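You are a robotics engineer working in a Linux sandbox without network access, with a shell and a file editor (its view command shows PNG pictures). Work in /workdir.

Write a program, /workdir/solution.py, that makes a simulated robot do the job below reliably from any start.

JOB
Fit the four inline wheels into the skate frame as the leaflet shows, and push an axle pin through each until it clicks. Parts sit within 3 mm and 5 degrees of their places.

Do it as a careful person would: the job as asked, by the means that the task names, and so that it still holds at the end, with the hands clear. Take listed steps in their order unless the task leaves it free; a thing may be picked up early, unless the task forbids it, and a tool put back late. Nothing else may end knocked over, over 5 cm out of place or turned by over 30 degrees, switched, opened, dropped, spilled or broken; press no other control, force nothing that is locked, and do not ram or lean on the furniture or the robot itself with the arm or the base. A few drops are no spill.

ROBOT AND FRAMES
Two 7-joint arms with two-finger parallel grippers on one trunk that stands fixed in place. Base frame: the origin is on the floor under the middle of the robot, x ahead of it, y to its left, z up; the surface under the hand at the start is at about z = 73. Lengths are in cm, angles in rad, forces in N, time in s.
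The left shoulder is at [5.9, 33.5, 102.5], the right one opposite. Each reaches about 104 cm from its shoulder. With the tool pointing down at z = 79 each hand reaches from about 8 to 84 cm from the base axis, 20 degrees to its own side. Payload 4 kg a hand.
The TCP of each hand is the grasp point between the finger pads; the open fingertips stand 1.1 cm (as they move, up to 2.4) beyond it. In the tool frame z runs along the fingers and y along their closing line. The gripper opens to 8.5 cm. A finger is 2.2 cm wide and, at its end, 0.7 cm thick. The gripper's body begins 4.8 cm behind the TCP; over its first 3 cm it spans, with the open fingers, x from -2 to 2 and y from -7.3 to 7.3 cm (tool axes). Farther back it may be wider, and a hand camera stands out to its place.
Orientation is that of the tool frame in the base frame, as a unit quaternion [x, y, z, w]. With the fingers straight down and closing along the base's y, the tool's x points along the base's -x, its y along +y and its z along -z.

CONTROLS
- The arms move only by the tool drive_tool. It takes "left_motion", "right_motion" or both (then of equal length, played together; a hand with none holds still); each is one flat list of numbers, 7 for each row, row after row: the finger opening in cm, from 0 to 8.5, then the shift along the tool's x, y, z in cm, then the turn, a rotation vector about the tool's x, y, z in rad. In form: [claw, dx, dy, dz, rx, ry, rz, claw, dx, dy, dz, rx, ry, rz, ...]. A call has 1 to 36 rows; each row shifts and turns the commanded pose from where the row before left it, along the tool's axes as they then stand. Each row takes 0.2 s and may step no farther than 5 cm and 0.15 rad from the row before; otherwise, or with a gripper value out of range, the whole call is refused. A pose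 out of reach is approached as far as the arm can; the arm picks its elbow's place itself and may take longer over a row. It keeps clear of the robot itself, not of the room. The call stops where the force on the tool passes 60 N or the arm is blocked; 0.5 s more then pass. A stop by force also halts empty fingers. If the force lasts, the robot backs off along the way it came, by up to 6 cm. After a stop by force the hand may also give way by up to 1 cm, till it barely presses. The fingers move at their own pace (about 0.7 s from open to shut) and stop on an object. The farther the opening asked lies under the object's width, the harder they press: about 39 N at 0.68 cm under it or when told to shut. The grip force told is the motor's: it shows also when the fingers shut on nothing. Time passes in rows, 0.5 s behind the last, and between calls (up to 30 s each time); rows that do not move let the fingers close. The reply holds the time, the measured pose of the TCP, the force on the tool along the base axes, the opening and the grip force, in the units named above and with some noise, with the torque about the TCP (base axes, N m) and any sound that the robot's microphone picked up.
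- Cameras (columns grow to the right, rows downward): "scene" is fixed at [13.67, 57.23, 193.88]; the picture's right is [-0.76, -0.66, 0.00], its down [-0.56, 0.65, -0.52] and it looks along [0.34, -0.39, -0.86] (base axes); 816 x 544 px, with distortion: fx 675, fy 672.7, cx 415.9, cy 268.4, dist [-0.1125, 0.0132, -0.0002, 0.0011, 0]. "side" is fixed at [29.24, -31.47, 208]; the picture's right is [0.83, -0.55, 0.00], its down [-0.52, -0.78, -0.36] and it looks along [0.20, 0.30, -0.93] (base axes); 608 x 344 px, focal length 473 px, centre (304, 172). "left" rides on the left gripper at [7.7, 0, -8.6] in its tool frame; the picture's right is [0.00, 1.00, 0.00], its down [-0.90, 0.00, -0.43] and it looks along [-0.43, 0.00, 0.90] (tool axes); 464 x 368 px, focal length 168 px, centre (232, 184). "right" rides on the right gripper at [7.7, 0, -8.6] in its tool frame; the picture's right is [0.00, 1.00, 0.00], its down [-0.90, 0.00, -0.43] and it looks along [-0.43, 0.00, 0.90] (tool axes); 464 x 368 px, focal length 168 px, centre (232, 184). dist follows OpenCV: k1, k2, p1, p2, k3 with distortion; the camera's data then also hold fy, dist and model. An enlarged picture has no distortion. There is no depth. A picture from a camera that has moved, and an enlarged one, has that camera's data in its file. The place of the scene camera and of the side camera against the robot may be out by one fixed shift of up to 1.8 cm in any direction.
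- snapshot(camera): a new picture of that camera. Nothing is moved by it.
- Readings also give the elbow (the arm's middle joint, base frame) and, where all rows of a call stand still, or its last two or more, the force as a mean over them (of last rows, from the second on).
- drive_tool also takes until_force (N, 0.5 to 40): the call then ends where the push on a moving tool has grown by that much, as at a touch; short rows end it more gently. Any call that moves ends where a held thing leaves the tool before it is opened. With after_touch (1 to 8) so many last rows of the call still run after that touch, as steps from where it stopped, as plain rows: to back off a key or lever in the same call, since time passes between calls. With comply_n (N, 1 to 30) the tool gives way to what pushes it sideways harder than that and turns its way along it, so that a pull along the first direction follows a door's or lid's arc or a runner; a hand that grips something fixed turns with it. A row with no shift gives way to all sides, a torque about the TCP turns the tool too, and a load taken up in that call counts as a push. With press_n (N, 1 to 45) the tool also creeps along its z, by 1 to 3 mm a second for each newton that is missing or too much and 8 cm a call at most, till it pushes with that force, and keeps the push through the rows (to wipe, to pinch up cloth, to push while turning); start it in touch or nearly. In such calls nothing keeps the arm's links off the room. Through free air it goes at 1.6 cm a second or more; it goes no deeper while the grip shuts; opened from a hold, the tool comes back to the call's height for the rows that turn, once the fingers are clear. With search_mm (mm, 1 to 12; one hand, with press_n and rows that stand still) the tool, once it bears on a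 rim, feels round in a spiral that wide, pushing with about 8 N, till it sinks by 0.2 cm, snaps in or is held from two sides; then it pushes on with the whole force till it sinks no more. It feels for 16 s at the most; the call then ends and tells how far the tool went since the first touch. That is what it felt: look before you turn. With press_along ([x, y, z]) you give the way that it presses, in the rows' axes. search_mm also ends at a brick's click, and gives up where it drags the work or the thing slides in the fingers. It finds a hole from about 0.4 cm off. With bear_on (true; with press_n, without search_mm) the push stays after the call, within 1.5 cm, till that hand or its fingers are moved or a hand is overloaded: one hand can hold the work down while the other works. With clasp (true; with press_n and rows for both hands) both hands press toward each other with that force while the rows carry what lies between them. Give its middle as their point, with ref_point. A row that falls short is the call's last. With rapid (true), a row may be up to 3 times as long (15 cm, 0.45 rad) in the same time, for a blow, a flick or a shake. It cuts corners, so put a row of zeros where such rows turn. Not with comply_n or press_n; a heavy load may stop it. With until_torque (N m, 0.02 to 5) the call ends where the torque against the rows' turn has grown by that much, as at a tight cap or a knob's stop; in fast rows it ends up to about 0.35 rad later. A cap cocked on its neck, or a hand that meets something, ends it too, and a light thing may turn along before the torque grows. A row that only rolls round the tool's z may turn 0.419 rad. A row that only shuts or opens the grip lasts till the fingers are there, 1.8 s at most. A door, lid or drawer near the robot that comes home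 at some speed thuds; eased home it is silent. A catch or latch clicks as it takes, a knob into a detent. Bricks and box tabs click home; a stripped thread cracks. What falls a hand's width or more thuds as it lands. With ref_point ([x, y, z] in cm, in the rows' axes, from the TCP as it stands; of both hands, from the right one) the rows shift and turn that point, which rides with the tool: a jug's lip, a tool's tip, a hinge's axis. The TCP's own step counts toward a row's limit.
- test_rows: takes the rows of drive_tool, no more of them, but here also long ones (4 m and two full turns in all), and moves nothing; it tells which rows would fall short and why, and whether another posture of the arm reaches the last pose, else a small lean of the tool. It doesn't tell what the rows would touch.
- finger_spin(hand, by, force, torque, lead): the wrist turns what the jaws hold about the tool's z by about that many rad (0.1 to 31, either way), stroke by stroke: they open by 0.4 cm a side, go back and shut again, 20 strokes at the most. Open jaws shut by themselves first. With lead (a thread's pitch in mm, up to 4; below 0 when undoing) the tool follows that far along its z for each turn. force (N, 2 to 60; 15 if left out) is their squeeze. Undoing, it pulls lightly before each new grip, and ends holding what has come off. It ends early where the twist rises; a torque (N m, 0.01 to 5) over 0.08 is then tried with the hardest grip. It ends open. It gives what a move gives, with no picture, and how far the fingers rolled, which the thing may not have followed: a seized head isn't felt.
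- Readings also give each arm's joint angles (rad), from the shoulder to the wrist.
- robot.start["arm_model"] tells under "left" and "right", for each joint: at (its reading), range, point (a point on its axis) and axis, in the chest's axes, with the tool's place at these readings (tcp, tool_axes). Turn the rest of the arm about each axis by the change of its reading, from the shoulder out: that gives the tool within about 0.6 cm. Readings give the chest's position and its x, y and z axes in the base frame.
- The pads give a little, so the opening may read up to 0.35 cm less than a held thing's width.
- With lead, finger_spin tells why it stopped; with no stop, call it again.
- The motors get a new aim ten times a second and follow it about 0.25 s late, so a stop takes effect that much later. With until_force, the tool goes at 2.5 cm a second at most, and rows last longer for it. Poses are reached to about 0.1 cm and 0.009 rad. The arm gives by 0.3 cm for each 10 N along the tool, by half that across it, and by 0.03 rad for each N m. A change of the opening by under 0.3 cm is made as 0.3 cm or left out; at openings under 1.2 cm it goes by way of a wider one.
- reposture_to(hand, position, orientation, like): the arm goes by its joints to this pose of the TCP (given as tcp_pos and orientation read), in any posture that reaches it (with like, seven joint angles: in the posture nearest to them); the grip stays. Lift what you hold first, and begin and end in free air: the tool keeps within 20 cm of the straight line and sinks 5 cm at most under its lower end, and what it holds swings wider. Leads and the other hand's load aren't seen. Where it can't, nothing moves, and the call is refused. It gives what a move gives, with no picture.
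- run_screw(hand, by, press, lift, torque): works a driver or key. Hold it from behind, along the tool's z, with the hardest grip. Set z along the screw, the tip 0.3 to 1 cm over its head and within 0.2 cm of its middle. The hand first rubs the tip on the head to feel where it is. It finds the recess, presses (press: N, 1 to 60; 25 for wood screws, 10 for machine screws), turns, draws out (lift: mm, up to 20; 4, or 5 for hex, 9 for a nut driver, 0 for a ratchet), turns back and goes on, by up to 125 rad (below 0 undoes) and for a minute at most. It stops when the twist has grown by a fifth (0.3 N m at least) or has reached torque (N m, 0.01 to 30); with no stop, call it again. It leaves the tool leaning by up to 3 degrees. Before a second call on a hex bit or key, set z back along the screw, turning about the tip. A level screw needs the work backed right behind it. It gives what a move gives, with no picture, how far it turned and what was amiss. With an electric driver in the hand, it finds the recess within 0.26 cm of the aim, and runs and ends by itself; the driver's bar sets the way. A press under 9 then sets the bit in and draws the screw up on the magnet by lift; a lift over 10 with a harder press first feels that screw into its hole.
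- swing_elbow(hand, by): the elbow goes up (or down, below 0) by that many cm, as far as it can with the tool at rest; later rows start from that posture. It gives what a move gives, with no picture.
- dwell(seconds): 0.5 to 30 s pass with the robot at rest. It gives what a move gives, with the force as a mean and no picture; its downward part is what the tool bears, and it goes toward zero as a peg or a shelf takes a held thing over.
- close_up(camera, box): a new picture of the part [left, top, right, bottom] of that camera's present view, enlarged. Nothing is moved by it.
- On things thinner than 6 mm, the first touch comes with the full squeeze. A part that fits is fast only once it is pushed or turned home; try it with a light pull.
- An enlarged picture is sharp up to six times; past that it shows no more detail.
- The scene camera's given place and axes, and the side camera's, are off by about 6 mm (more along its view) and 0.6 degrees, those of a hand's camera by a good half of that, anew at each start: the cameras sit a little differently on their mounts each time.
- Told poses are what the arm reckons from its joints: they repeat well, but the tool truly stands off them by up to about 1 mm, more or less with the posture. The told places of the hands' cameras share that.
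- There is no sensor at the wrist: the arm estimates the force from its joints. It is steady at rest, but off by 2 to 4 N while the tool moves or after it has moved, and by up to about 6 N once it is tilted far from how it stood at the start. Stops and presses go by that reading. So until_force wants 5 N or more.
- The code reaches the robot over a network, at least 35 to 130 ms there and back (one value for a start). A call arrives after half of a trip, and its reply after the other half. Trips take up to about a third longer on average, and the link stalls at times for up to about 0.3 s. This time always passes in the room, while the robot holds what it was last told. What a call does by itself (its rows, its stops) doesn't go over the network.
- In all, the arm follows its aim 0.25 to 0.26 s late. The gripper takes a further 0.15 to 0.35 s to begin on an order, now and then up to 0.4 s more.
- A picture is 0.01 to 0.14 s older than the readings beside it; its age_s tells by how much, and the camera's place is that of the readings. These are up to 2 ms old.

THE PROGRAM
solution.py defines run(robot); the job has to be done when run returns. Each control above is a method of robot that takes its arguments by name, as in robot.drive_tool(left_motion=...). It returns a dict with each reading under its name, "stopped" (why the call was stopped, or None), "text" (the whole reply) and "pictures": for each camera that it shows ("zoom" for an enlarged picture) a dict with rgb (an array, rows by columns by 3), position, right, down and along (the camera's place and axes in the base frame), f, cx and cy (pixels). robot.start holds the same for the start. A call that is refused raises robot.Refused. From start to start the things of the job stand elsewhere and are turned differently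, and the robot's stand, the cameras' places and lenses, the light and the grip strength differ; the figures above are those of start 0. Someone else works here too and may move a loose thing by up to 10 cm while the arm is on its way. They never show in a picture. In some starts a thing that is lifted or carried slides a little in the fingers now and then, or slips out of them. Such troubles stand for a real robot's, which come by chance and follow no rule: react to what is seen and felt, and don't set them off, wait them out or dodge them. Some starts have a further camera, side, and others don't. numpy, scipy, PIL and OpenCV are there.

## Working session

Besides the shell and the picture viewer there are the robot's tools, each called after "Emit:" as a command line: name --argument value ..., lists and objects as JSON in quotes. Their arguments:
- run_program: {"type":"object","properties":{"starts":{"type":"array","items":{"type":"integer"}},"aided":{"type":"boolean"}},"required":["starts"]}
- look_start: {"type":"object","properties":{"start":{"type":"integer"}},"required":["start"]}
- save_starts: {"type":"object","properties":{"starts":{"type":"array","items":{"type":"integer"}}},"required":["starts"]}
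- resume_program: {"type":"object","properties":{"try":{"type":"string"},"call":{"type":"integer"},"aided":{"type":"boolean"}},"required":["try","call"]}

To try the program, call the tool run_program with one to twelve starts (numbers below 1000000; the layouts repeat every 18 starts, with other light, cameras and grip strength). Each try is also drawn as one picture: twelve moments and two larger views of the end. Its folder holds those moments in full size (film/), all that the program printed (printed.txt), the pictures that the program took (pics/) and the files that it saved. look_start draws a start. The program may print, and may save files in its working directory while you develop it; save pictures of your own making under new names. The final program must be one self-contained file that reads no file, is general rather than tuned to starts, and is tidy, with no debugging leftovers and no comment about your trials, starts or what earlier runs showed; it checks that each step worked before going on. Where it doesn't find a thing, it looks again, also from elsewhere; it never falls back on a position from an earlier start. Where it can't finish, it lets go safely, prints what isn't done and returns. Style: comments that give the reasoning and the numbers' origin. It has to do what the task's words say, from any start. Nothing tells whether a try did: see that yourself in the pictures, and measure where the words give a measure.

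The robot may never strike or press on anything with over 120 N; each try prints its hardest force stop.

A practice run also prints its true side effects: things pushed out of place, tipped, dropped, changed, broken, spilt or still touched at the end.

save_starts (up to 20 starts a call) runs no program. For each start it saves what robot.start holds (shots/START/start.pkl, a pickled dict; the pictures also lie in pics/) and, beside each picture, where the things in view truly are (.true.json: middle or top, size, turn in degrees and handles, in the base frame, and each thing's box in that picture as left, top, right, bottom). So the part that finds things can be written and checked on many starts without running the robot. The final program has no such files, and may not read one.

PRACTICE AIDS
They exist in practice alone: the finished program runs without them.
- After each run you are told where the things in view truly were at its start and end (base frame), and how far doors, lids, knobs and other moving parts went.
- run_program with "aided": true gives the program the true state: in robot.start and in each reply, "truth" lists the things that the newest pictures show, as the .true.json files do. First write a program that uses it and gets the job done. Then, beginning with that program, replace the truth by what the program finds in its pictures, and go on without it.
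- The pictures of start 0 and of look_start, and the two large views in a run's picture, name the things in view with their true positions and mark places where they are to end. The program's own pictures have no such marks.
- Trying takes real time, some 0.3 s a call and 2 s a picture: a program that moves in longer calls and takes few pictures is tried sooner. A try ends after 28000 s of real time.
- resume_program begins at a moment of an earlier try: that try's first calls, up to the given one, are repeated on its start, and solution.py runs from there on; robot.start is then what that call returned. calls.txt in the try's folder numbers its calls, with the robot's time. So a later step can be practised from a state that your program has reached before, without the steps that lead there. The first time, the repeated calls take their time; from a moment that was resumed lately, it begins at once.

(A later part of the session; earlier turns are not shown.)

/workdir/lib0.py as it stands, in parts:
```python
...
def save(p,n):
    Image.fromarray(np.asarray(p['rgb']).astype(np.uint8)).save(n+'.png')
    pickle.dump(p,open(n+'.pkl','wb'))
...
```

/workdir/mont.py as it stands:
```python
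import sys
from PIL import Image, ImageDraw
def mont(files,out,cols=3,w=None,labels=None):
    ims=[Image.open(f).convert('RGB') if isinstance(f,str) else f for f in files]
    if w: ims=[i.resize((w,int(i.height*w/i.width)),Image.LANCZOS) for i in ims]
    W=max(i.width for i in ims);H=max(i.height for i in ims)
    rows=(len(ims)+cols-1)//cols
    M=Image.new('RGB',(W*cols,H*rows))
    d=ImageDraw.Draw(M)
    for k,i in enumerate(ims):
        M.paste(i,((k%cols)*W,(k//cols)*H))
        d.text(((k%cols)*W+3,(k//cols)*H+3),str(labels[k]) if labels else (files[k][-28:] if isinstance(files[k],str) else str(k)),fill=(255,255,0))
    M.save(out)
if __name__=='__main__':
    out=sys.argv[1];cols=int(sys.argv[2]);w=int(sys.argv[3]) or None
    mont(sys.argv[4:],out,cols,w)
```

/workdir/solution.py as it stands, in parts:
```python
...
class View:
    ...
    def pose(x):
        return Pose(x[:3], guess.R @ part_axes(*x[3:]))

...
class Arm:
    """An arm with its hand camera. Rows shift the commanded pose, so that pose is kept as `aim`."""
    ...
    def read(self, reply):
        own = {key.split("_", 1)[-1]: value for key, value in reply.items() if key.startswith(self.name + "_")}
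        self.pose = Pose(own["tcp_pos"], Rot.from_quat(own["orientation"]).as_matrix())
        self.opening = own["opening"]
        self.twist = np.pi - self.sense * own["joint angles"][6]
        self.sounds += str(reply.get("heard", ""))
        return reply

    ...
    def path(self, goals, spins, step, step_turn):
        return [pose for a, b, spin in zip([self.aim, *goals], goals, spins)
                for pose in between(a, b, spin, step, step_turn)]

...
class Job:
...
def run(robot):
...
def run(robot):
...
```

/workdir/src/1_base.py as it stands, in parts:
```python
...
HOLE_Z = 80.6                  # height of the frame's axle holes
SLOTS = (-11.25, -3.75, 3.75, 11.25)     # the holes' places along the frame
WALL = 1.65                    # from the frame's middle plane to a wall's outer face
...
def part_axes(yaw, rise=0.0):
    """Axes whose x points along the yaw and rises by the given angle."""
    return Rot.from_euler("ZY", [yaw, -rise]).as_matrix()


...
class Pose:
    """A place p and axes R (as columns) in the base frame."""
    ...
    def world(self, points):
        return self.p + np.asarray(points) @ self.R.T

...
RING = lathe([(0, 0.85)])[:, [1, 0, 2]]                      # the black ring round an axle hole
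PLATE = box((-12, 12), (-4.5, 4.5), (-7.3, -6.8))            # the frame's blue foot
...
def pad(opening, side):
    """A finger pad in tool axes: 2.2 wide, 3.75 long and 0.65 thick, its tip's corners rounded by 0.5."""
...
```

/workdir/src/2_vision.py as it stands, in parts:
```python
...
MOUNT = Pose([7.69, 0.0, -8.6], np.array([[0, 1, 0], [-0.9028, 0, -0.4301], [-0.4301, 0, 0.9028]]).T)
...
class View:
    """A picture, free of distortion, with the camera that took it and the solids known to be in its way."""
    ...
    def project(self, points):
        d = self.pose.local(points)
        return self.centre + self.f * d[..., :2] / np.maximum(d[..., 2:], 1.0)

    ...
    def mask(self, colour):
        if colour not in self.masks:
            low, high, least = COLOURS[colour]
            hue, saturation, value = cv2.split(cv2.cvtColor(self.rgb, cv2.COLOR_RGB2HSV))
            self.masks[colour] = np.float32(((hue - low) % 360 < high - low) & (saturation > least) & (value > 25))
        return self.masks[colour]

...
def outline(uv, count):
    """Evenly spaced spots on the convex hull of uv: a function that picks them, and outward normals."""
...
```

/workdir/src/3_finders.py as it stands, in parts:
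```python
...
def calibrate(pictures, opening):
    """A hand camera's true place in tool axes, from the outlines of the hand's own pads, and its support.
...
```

View /workdir/v/a.png

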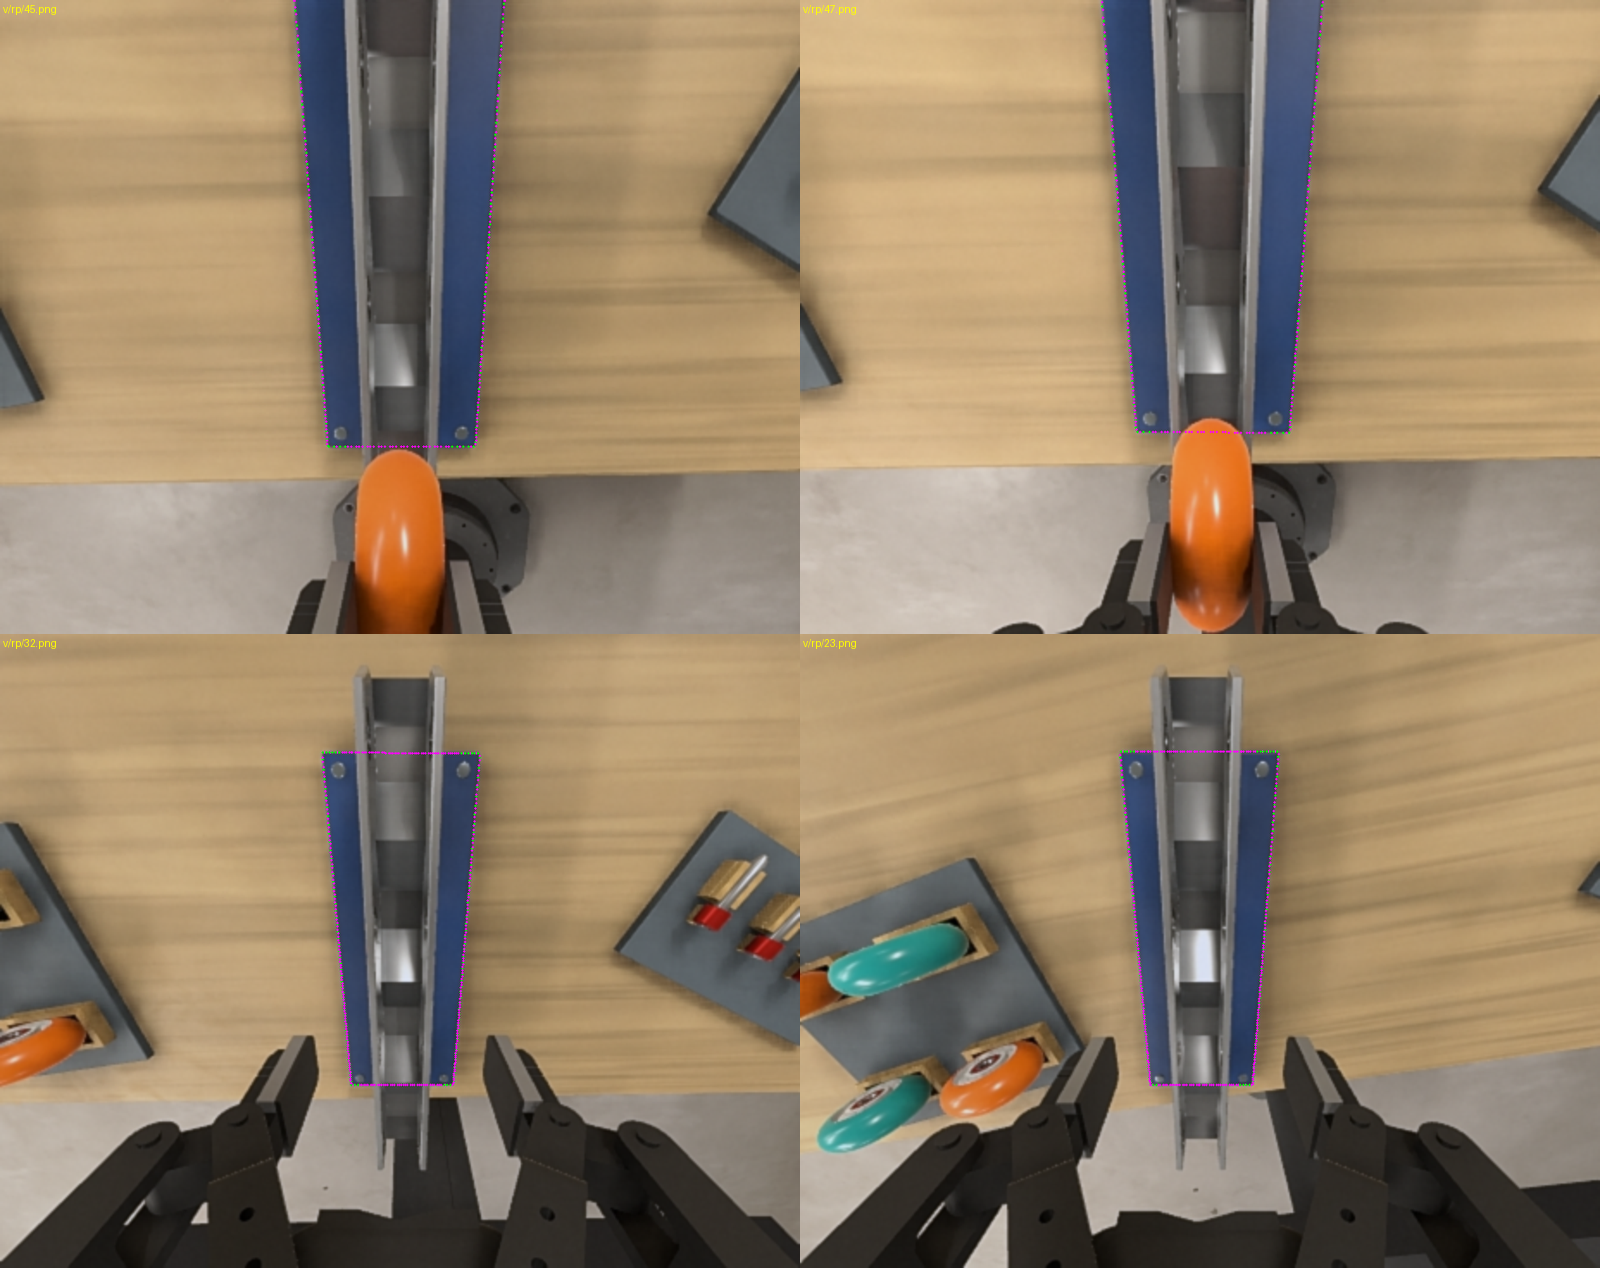

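```bash
cd /workdir && for s in 7 1 6 0; do echo "### $s"; python3 rp.py $s -p | grep "fit_frame" | awk '{k=$1; if(!(k in seen)){seen[k]=1; print}}' | grep "sup 0.[0-5]" | cut -c1-130 | head -8; rm -rf v/rp$s; cp -r v/rp v/rp$s; done
```

```text
### 7
  #14 fit_frame [63.29 13.97 80.6 ] 158.8 sup 0.09 moved [-0.23 -0.21 -0.  ] | err [ 0.05 -5.63] -0.2 label ok
  #58 fit_frame [61.24  8.71 80.57] 158.9 sup 0.58 moved [ 0.04  0.02 -0.  ] | err [0.06 0.01] -0.1 label ok
  #65 fit_frame [61.3   8.72 80.59] 158.9 sup 0.58 moved [-0.05 -0.03  0.02] | err [ 0.01 -0.02] -0.1 label ok
  #128 fit_frame [61.49  8.96 80.91] 157.1 sup 0.45 moved [-0.11 -0.3   0.33] | err [-0.07 -0.31] -1.9 label ok
  #129 fit_frame [61.53  9.09 80.58] 157.1 sup 0.41 moved [ 0.3  -0.06 -0.02] | err [-0.06 -0.45] -1.9 label ok
  #137 fit_frame [61.57  9.21 80.72] 156.0 sup 0.41 moved [0.38 0.52 0.07] | err [-0.04 -0.58] -3.0 label ok
  #138 fit_frame [61.58  9.12 80.56] 157.0 sup 0.41 moved [ 0.17 -0.06 -0.04] | err [-0.09 -0.5 ] -2.0 label ok
  #146 fit_frame [61.52  9.11 80.81] 156.6 sup 0.38 moved [0.37 0.56 0.17] | err [-0.04 -0.46] -2.4 label ok
### 1
  #14 fit_frame [57.36  8.28 80.6 ] 138.9 sup 0.00 moved [0. 0. 0.] | err [ 0.07 -5.35] -0.1 label ok
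  #19 fit_frame [52.69  3.66 80.64] 147.4 sup 0.00 moved [0.64 1.17 0.04] | err [6.12 4.19] 10.4 label ok
  #46 fit_frame [60.04  3.89 80.62] 136.8 sup 0.58 moved [-0.02 -0.01  0.02] | err [0.04 0.05] -0.2 label ok
  #61 fit_frame [60.04  3.8  80.6 ] 136.7 sup 0.50 moved [-0.05  0.06  0.01] | err [-0.02  0.11] -0.3 label ok
  #63 fit_frame [60.03  3.8  80.6 ] 136.7 sup 0.50 moved [ 0.26  0.06 -0.  ] | err [-0.02  0.12] -0.3 label ok
  #66 fit_frame [63.71  7.66 80.61] 136.3 sup 0.36 moved [-0.17  0.24  0.01] | err [-0.01 -5.21] -0.7 label ok
  #71 fit_frame [60.07  3.84 80.6 ] 136.9 sup 0.50 moved [-0.02 -0.04  0.01] | err [-0.02  0.06] -0.1 label ok
  #73 fit_frame [60.04  3.83 80.59] 136.9 sup 0.50 moved [ 0.09  0.05 -0.01] | err [-0.    0.09] -0.1 label ok
### 6
  #14 fit_frame [66.89 -1.4  80.6 ] 166.2 sup 0.00 moved [0. 0. 0.] | err [ 0.28 -4.46] 0.2 label ok
  #61 fit_frame [62.85 -4.39 80.59] 166.1 sup 0.36 moved [ 0.02 -0.04  0.  ] | err [0.15 0.03] 0.1 label ok
  #66 fit_frame [63.83 -0.05 80.6 ] 166.3 sup 0.00 moved [0. 0. 0.] | err [ 0.22 -4.42] 0.3 label ok
  #69 fit_frame [62.97 -4.41 80.58] 166.2 sup 0.25 moved [ 0.03  0.06 -0.02] | err [0.03 0.02] 0.2 label ok
  #70 fit_frame [74.75 -7.31 80.58] 166.2 sup 0.00 moved [ 0.    0.12 -0.02] | err [-12.1    0.02] 0.2 label ok
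  #73 fit_frame [63.84 -0.04 80.6 ] 166.6 sup 0.00 moved [0. 0. 0.] | err [ 0.19 -4.44] 0.6 label ok
  #76 fit_frame [62.93 -4.47 80.57] 166.3 sup 0.25 moved [ 0.08  0.12 -0.03] | err [0.05 0.08] 0.3 label ok
  #77 fit_frame [74.77 -7.35 80.57] 166.3 sup 0.00 moved [-0.    0.05 -0.03] | err [-12.13   0.07] 0.3 label ok
### 0
  #14 fit_frame [72.66 15.53 80.6 ] 164.8 sup 0.31 moved [-0.27 -0.35  0.  ] | err [-0.03 -5.84] -0.2 label no
  #48 fit_frame [62.12  0.95 80.59] 2.0 sup 0.58 moved [-0.02  0.02  0.01] | err [-0.18  0.06] -0.0 label ok
  #55 fit_frame [62.16  0.98 80.61] 2.1 sup 0.50 moved [0.04 0.03 0.02] | err [-0.14  0.09] 0.1 label ok
  #56 fit_frame [56.23 -6.23 80.6 ] 2.4 sup 0.00 moved [ 0.   -0.05  0.  ] | err [-6.36 -6.87] 0.4 label ok
  #73 fit_frame [62.28  0.95 80.6 ] 1.9 sup 0.33 moved [-0.08 -0.03  0.01] | err [-0.02  0.05] -0.1 label ok
  #74 fit_frame [62.27  0.94 80.6 ] 1.9 sup 0.25 moved [0.27 0.02 0.  ] | err [-0.03  0.04] -0.1 label ok
  #80 fit_frame [62.32  0.93 80.6 ] 2.0 sup 0.25 moved [-0.06 -0.11  0.01] | err [0.02 0.03] -0.0 label ok
  #81 fit_frame [62.32  0.92 80.59] 2.0 sup 0.33 moved [ 0.27  0.03 -0.01] | err [0.02 0.02] -0.0 label ok
```

```bash
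cd /workdir && python3 mont.py v/a.png 3 620 v/rp7/128.png v/rp7/129.png v/rp1/61.png v/rp6/61.png v/rp6/69.png v/rp0/73.png
```

```text
(no output)
```

View /workdir/v/a.png

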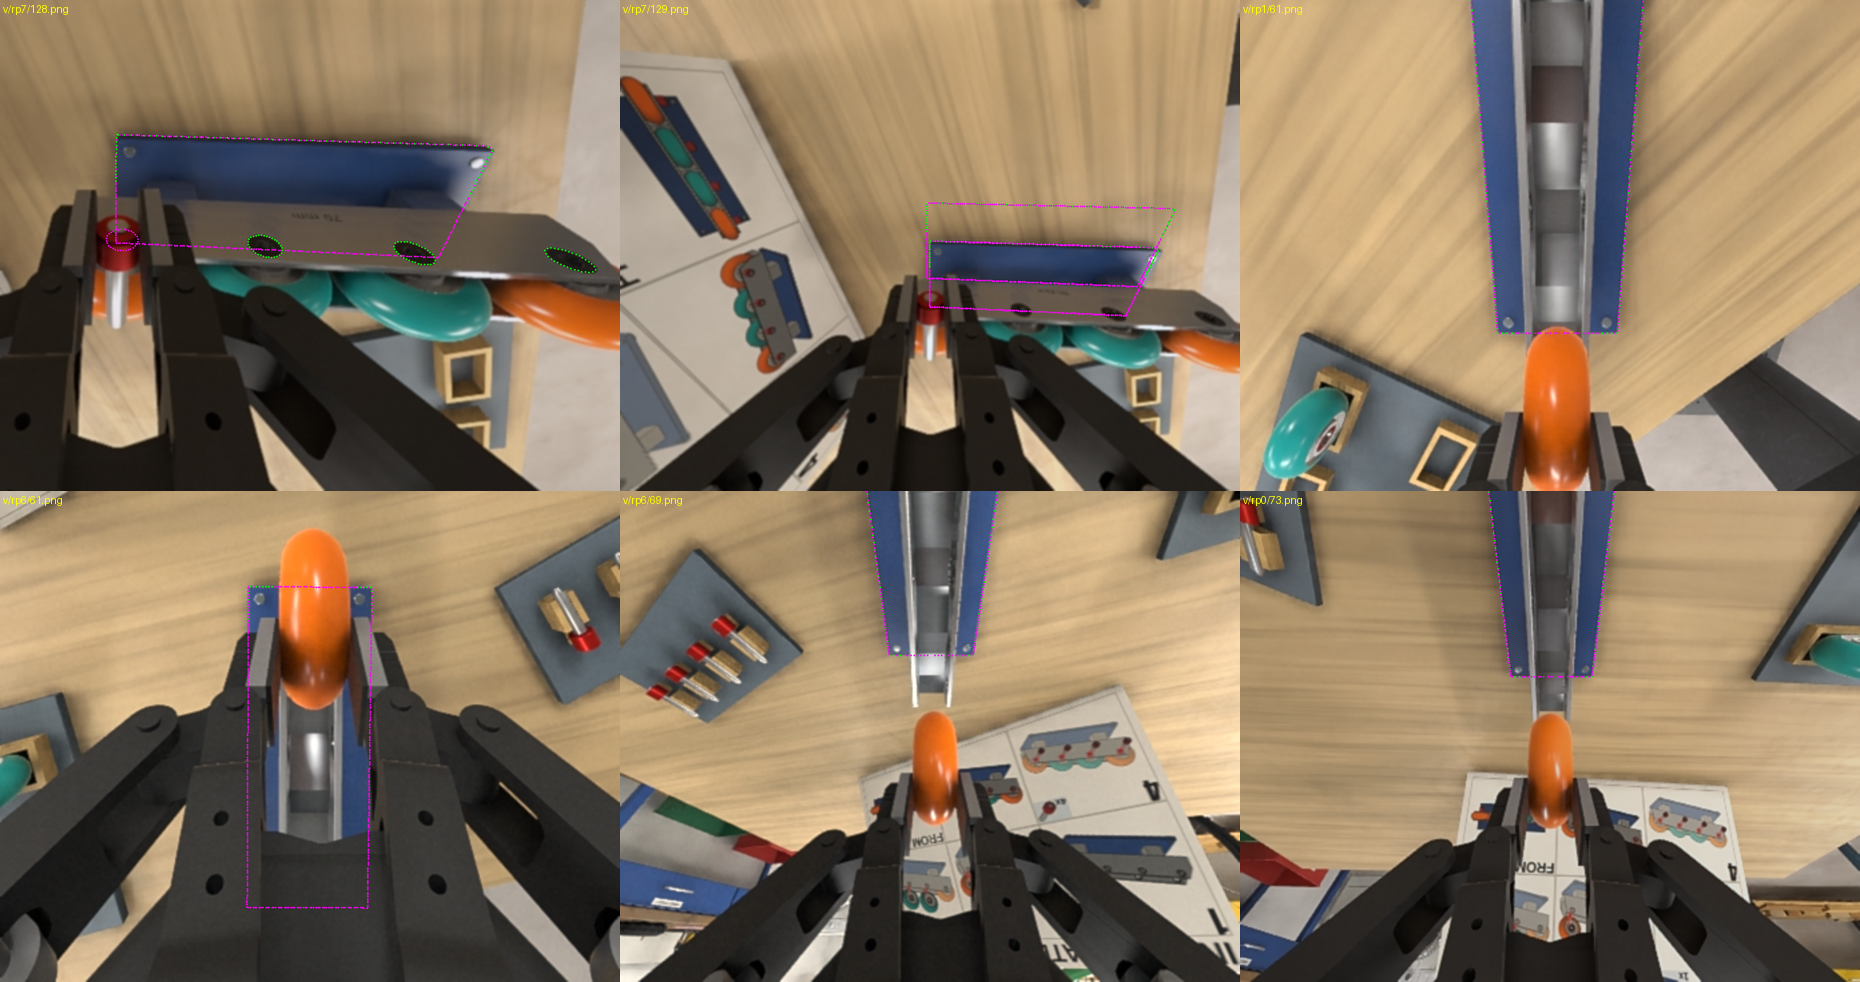

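```bash
cd /workdir && cat > collect.py <<'E'
"""replays runs and pickles every view given to a finder, with the truth: python3 collect.py runs/...  -> data/<run>.pkl"""
import sys,pickle,os,subprocess
d=sys.argv[1]
src=open(d+'/solution.py').read().split('# DEV')[0]
exec(src)
start,log=pickle.load(open(d+'/log.pkl','rb'))
class End(BaseException): pass
class Player:
    class Refused(Exception): pass
    def __init__(s): s.start=start;s.k=0;s.truth=[]
    def __getattr__(s,name):
        def call(**kw):
            if s.k>=len(log): raise End()
            n,k,r=log[s.k];s.k+=1
            if n!=name: raise End()
            if isinstance(r,str): raise s.Refused(r)
            if n in('snapshot','close_up'): s.truth=r.get('truth') or [];s.pic=list(r['pictures'].values())[0];s.kind=n
            return r
        return call
P=Player();out=[];J=[]
_look=Arm.look
def look(self,points=None):
    v=_look(self,points);f=sys._getframe(1)
    j=J[0];fr=j.frame
    out.append(dict(k=P.k,who=f.f_code.co_name,who2=f.f_back.f_code.co_name,who3=f.f_back.f_back.f_code.co_name,kind=P.kind,pic=P.pic,pose=(v.pose.p,v.pose.R),gains=self.gains,blinds=v.blinds,truth=P.truth,hand=self.name,tool=(self.pose.p,self.pose.R),opening=self.opening,
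        leaflet=j.leaflet and (j.leaflet.p,j.leaflet.R),frame=fr and (fr.p,fr.R),pins_in=list(j.pins_in),wheels_in=list(j.wheels_in)))
    return v
Arm.look=look
_init=Job.__init__
def init(self,r): _init(self,r);J.append(self)
Job.__init__=init
import io,contextlib
with contextlib.redirect_stdout(io.StringIO()):
    try: run(P)
    except End: pass
lf=next((o['leaflet'] for o in out if o['leaflet']),None)
for o in out: o['leaflet']=lf
os.makedirs('data',exist_ok=True)
pickle.dump(out,open('data/'+os.path.basename(d)+'.pkl','wb'));print(d,len(out))
E
ls -d runs/017_* runs/018_* runs/020_* | xargs -P2 -n1 python3 collect.py; du -sh data; df -h . | tail -1
```

```text
runs/017_start1 47
runs/017_start9 46
runs/018_start1 62
runs/018_start2 57
runs/018_start4 59
runs/020_start0 50
runs/020_start3 43
runs/020_start1 119
runs/020_start5 50
runs/020_start6 33
runs/020_start7 80
322M	data
/dev/vda        252G  3.4G   78G   5% /
```

```bash
cd /workdir
cat > dl.py <<'E'
import glob,pickle,sys
from PIL import Image,ImageDraw
from mont import mont
exec(''.join(open(f).read() for f in sorted(glob.glob('src/*.py'))))
np.set_printoptions(suppress=True,linewidth=200,precision=2)
def load(pat='*'):
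    for f in sorted(glob.glob(f'data/{pat}.pkl')):
        for o in pickle.load(open(f,'rb')):
            o['run']=f[5:-4];yield o
def mkview(o): return View(o['pic'],Pose(*o['pose']),o['gains'],o['blinds'])
def overlay(v,solids,fn,z=2,crop=None):
    I=Image.fromarray(np.uint8(v.rgb.clip(0,255)));I=I.resize((I.width*z,I.height*z),Image.BICUBIC);D=ImageDraw.Draw(I)
    for pts in solids:
        uv=v.project(pts);pick,_=outline(uv,120)
        for u,w in v.project(pick(pts))*z: D.ellipse([u-.7,w-.7,u+.7,w+.7],fill=(0,255,0))
    if crop: I=I.crop([c*z for c in crop])
    I.save(fn)
def tframe(o):
    t=[t for t in o['truth'] if 'frame' in t['name']]
    return Pose([*t[0]['centre'][:2],HOLE_Z],part_axes(np.radians(t[0]['yaw'])+np.pi)) if t else None
E
python3 - <<'E'
exec(open('dl.py').read())
o=[o for o in load('020_start7') if o['k']==128][0]
v=mkview(o);f=tframe(o)
overlay(v,[f.world(PLATE)]+[f.world(RING+[h,WALL,0]) for h in SLOTS],'v/a.png',4,(60,80,464,230))
v2=mkview(o);v2.rgb=np.dstack([v.mask('wood')*255,v.mask('wood')*200,v.mask('blue')*255])
overlay(v2,[f.world(PLATE)],'v/b.png',4,(60,80,464,230))
mont(['v/a.png','v/b.png'],'v/c.png',1,1600) if False else None
print(f.p,np.degrees(f.yaw),o['frame'])
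E
python3 mont.py v/c.png 1 1600 v/a.png v/b.png
```

```text
[61.3  8.7 80.6] 159.0 (array([61.29,  8.71, 80.58]), array([[-0.93, -0.36,  0.  ],
       [ 0.36, -0.93,  0.  ],
       [ 0.  ,  0.  ,  1.  ]]))
```

View /workdir/v/c.png

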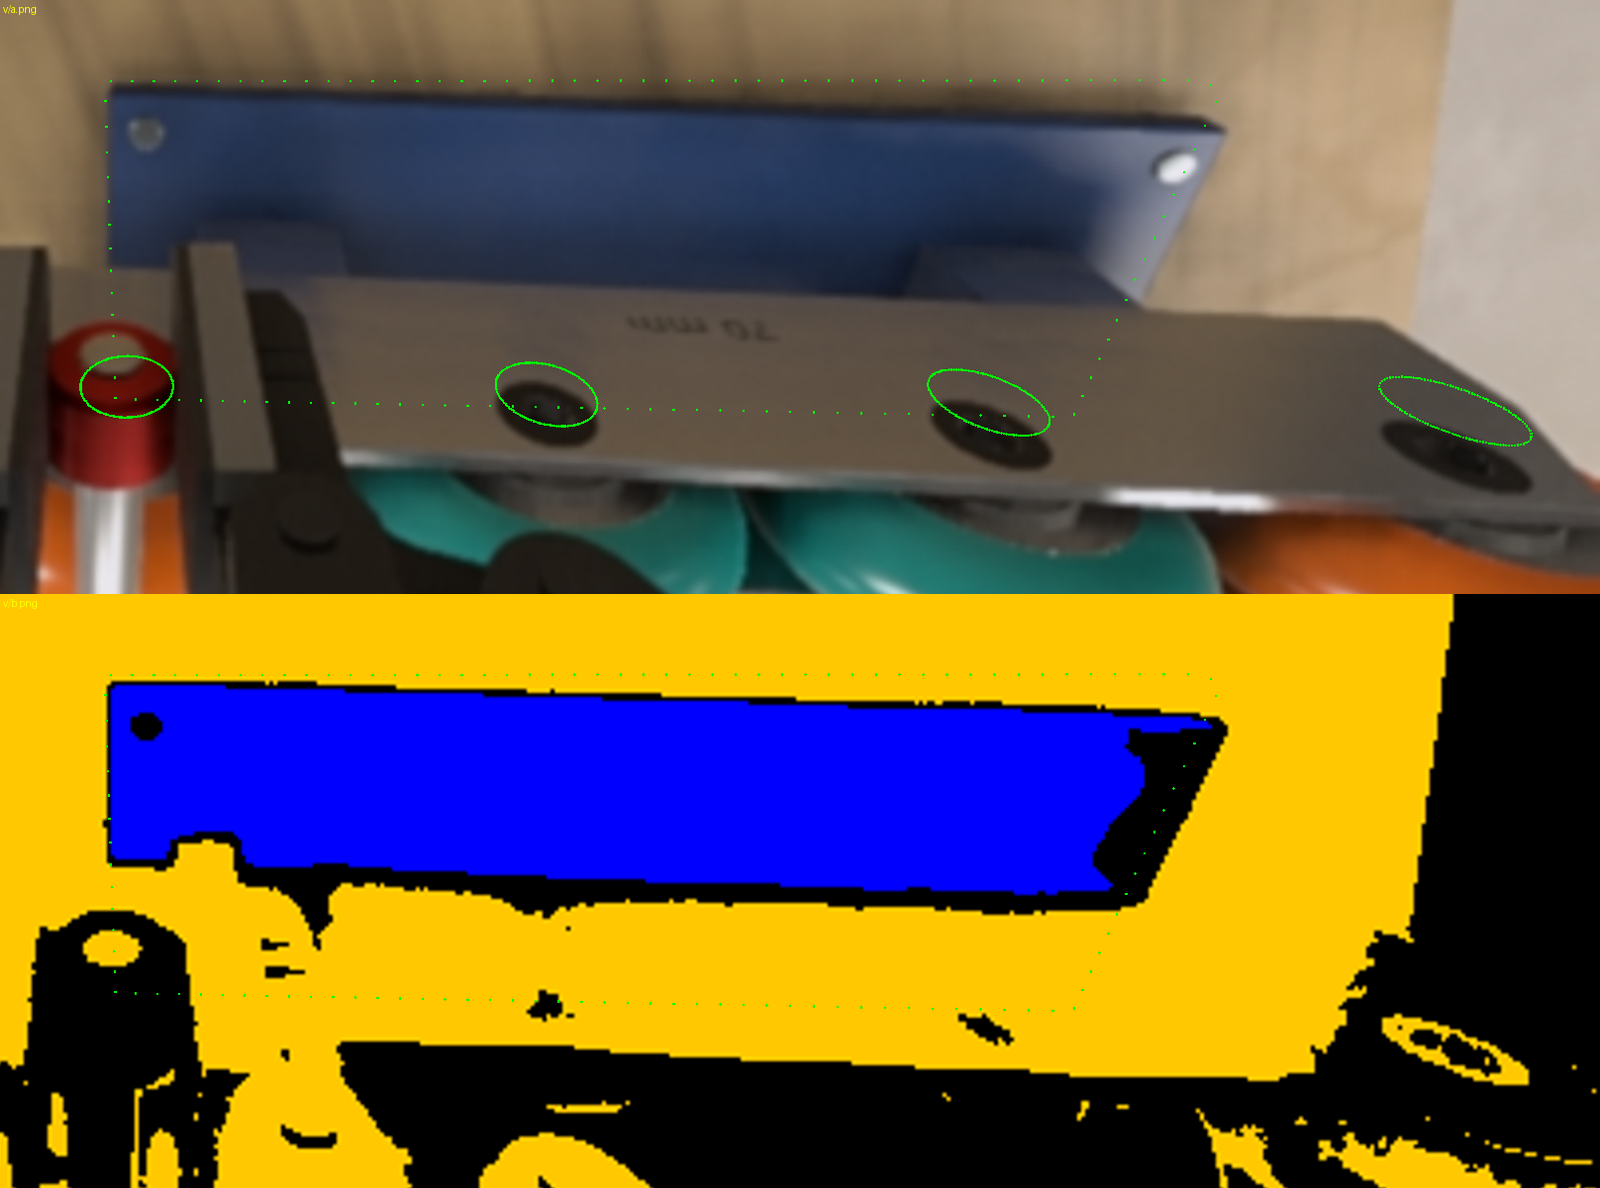

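```bash
cd /workdir && python3 rp.py 7 -p | grep -n "calibrate\|fit_pin" | head -14 | cut -c1-170; python3 - <<'E'
exec(open('dl.py').read())
import json
for d in sorted(glob.glob('runs/020*')+glob.glob('runs/018*')):
    start,log=pickle.load(open(d+'/log.pkl','rb'))
    last=None;pics=[];done=set()
    for k,(n,kw,r) in enumerate(log[:16],1):
        if n=='drive_tool': last=r;pics=[]
        if n=='close_up':
            pics.append(r['pictures']['zoom'])
            if len(pics)==2:
                h=kw['camera'];m,s=calibrate(pics,last[h+'_opening'])
                print(d[5:],k,h,(m.p-MOUNT.p).round(2),np.degrees(Rot.from_matrix(MOUNT.R.T@m.R).as_rotvec()).round(2),round(s,2),last[h+'_opening'],[round(p['f']) for p in pics], start['pictures'][h]['f'])
E
```

```text
2:  #4 calibrate [ 0.    0.2  -0.06] sup 0.97
3:  #10 calibrate [-0.01  0.28  0.22] sup 0.84
9:  #14 fit_pin [ 59.38 -29.93  75.25] [30.5  0.8] sup 0.94 | err [-0.17  0.34 -0.04] -1.5 rise 0.8 tilt 90
10:  #14 fit_pin [ 56.93 -25.77  75.27] [31.1  0.6] sup 0.92 | err [-0.04  0.45 -0.02] -0.9 rise 0.6 tilt 90
11:  #14 fit_pin [ 54.5  -21.6   75.26] [31.8  0.8] sup 0.94 | err [ 0.15  0.44 -0.02] -0.2 rise 0.8 tilt 90
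12:  #14 fit_pin [ 52.03 -17.42  75.28] [32.   0.5] sup 0.90 | err [ 0.22  0.5  -0.01] 0.0 rise 0.5 tilt 90
69:  #118 fit_pin [ 59.62 -30.13  75.26] [38.7  0.3] sup 0.73 | err [-0.05  0.2  -0.03] 6.7 rise 0.3 tilt 90
70:  #121 fit_pin [ 59.65 -30.16  75.44] [38.8  0.4] sup 0.84 | err [-0.04  0.16  0.15] 6.8 rise 0.4 tilt 90
018_start1 4 left [-0.15  0.05  0.36] [ 0.33  0.24 -0.16] 0.94 8.5 [688, 688] 168.1
018_start1 10 right [ 0.04 -0.17 -0.22] [-0.37 -0.24  0.23] 0.98 8.5 [688, 688] 168.1
018_start2 4 left [ 0.48  0.39 -0.67] [ 0.25  0.17 -0.11] 0.93 8.52 [688, 688] 168.1
018_start2 10 right [ 0.22  0.27 -0.28] [0.11 0.19 0.14] 0.96 8.52 [688, 688] 168.1
018_start4 4 left [-0.21  0.05 -0.17] [ 0.23 -0.18 -0.17] 0.91 8.51 [688, 688] 168.1
018_start4 10 right [-0.11 -0.1  -0.02] [ 0.05 -0.23 -0.1 ] 0.94 8.51 [688, 688] 168.1
020_start0 4 left [-0.21  0.01  0.47] [ 0.26 -0.14 -0.13] 0.97 8.53 [687, 687] 168.1
020_start0 10 right [ 0.37  0.06 -0.22] [-0.04  0.05  0.42] 0.95 8.53 [687, 687] 168.1
020_start1 4 left [-0.15  0.05  0.36] [ 0.34  0.24 -0.16] 0.95 8.5 [688, 688] 168.1
020_start1 10 right [ 0.03 -0.17 -0.22] [-0.33 -0.25  0.24] 0.97 8.5 [688, 688] 168.1
020_start3 4 left [-0.01 -0.   -0.21] [0.22 0.06 0.08] 0.97 8.52 [688, 688] 168.1
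020_start3 10 right [0.11 0.03 0.04] [0.07 0.3  0.1 ] 0.94 8.52 [688, 688] 168.1
020_start5 4 left [-0.14  0.12 -0.3 ] [-0.04  0.11  0.04] 0.99 8.5 [688, 688] 168.1
020_start5 10 right [ 0.04 -0.24  0.26] [0.09 0.15 0.05] 0.98 8.5 [688, 688] 168.1
020_start6 4 left [-0.1  -0.27 -0.06] [-0.    0.    0.02] 0.94 8.52 [688, 688] 168.1
020_start6 10 right [ 0.11  0.26 -0.11] [-0.09  0.01  0.2 ] 0.96 8.52 [688, 688] 168.1
020_start7 4 left [ 0.    0.2  -0.06] [0.12 0.42 0.05] 0.97 8.53 [687, 687] 168.1
020_start7 10 right [-0.01  0.28  0.22] [ 0.25 -0.52  1.78] 0.84 8.53 [687, 687] 168.1
```

```bash
cd /workdir && python3 - <<'E'
exec(open('dl.py').read())
start,log=pickle.load(open('runs/020_start7/log.pkl','rb'))
pics=[log[k][2]['pictures']['zoom'] for k in (8,9)]
m,s=calibrate(pics,8.53)
for i,p in enumerate(pics):
    v=View(p,m);overlay(v,[pad(8.53,k) for k in(-1,1)],f'v/p{i}.png')
E
python3 mont.py v/c.png 2 928 v/p0.png v/p1.png
```

```text
(no output)
```

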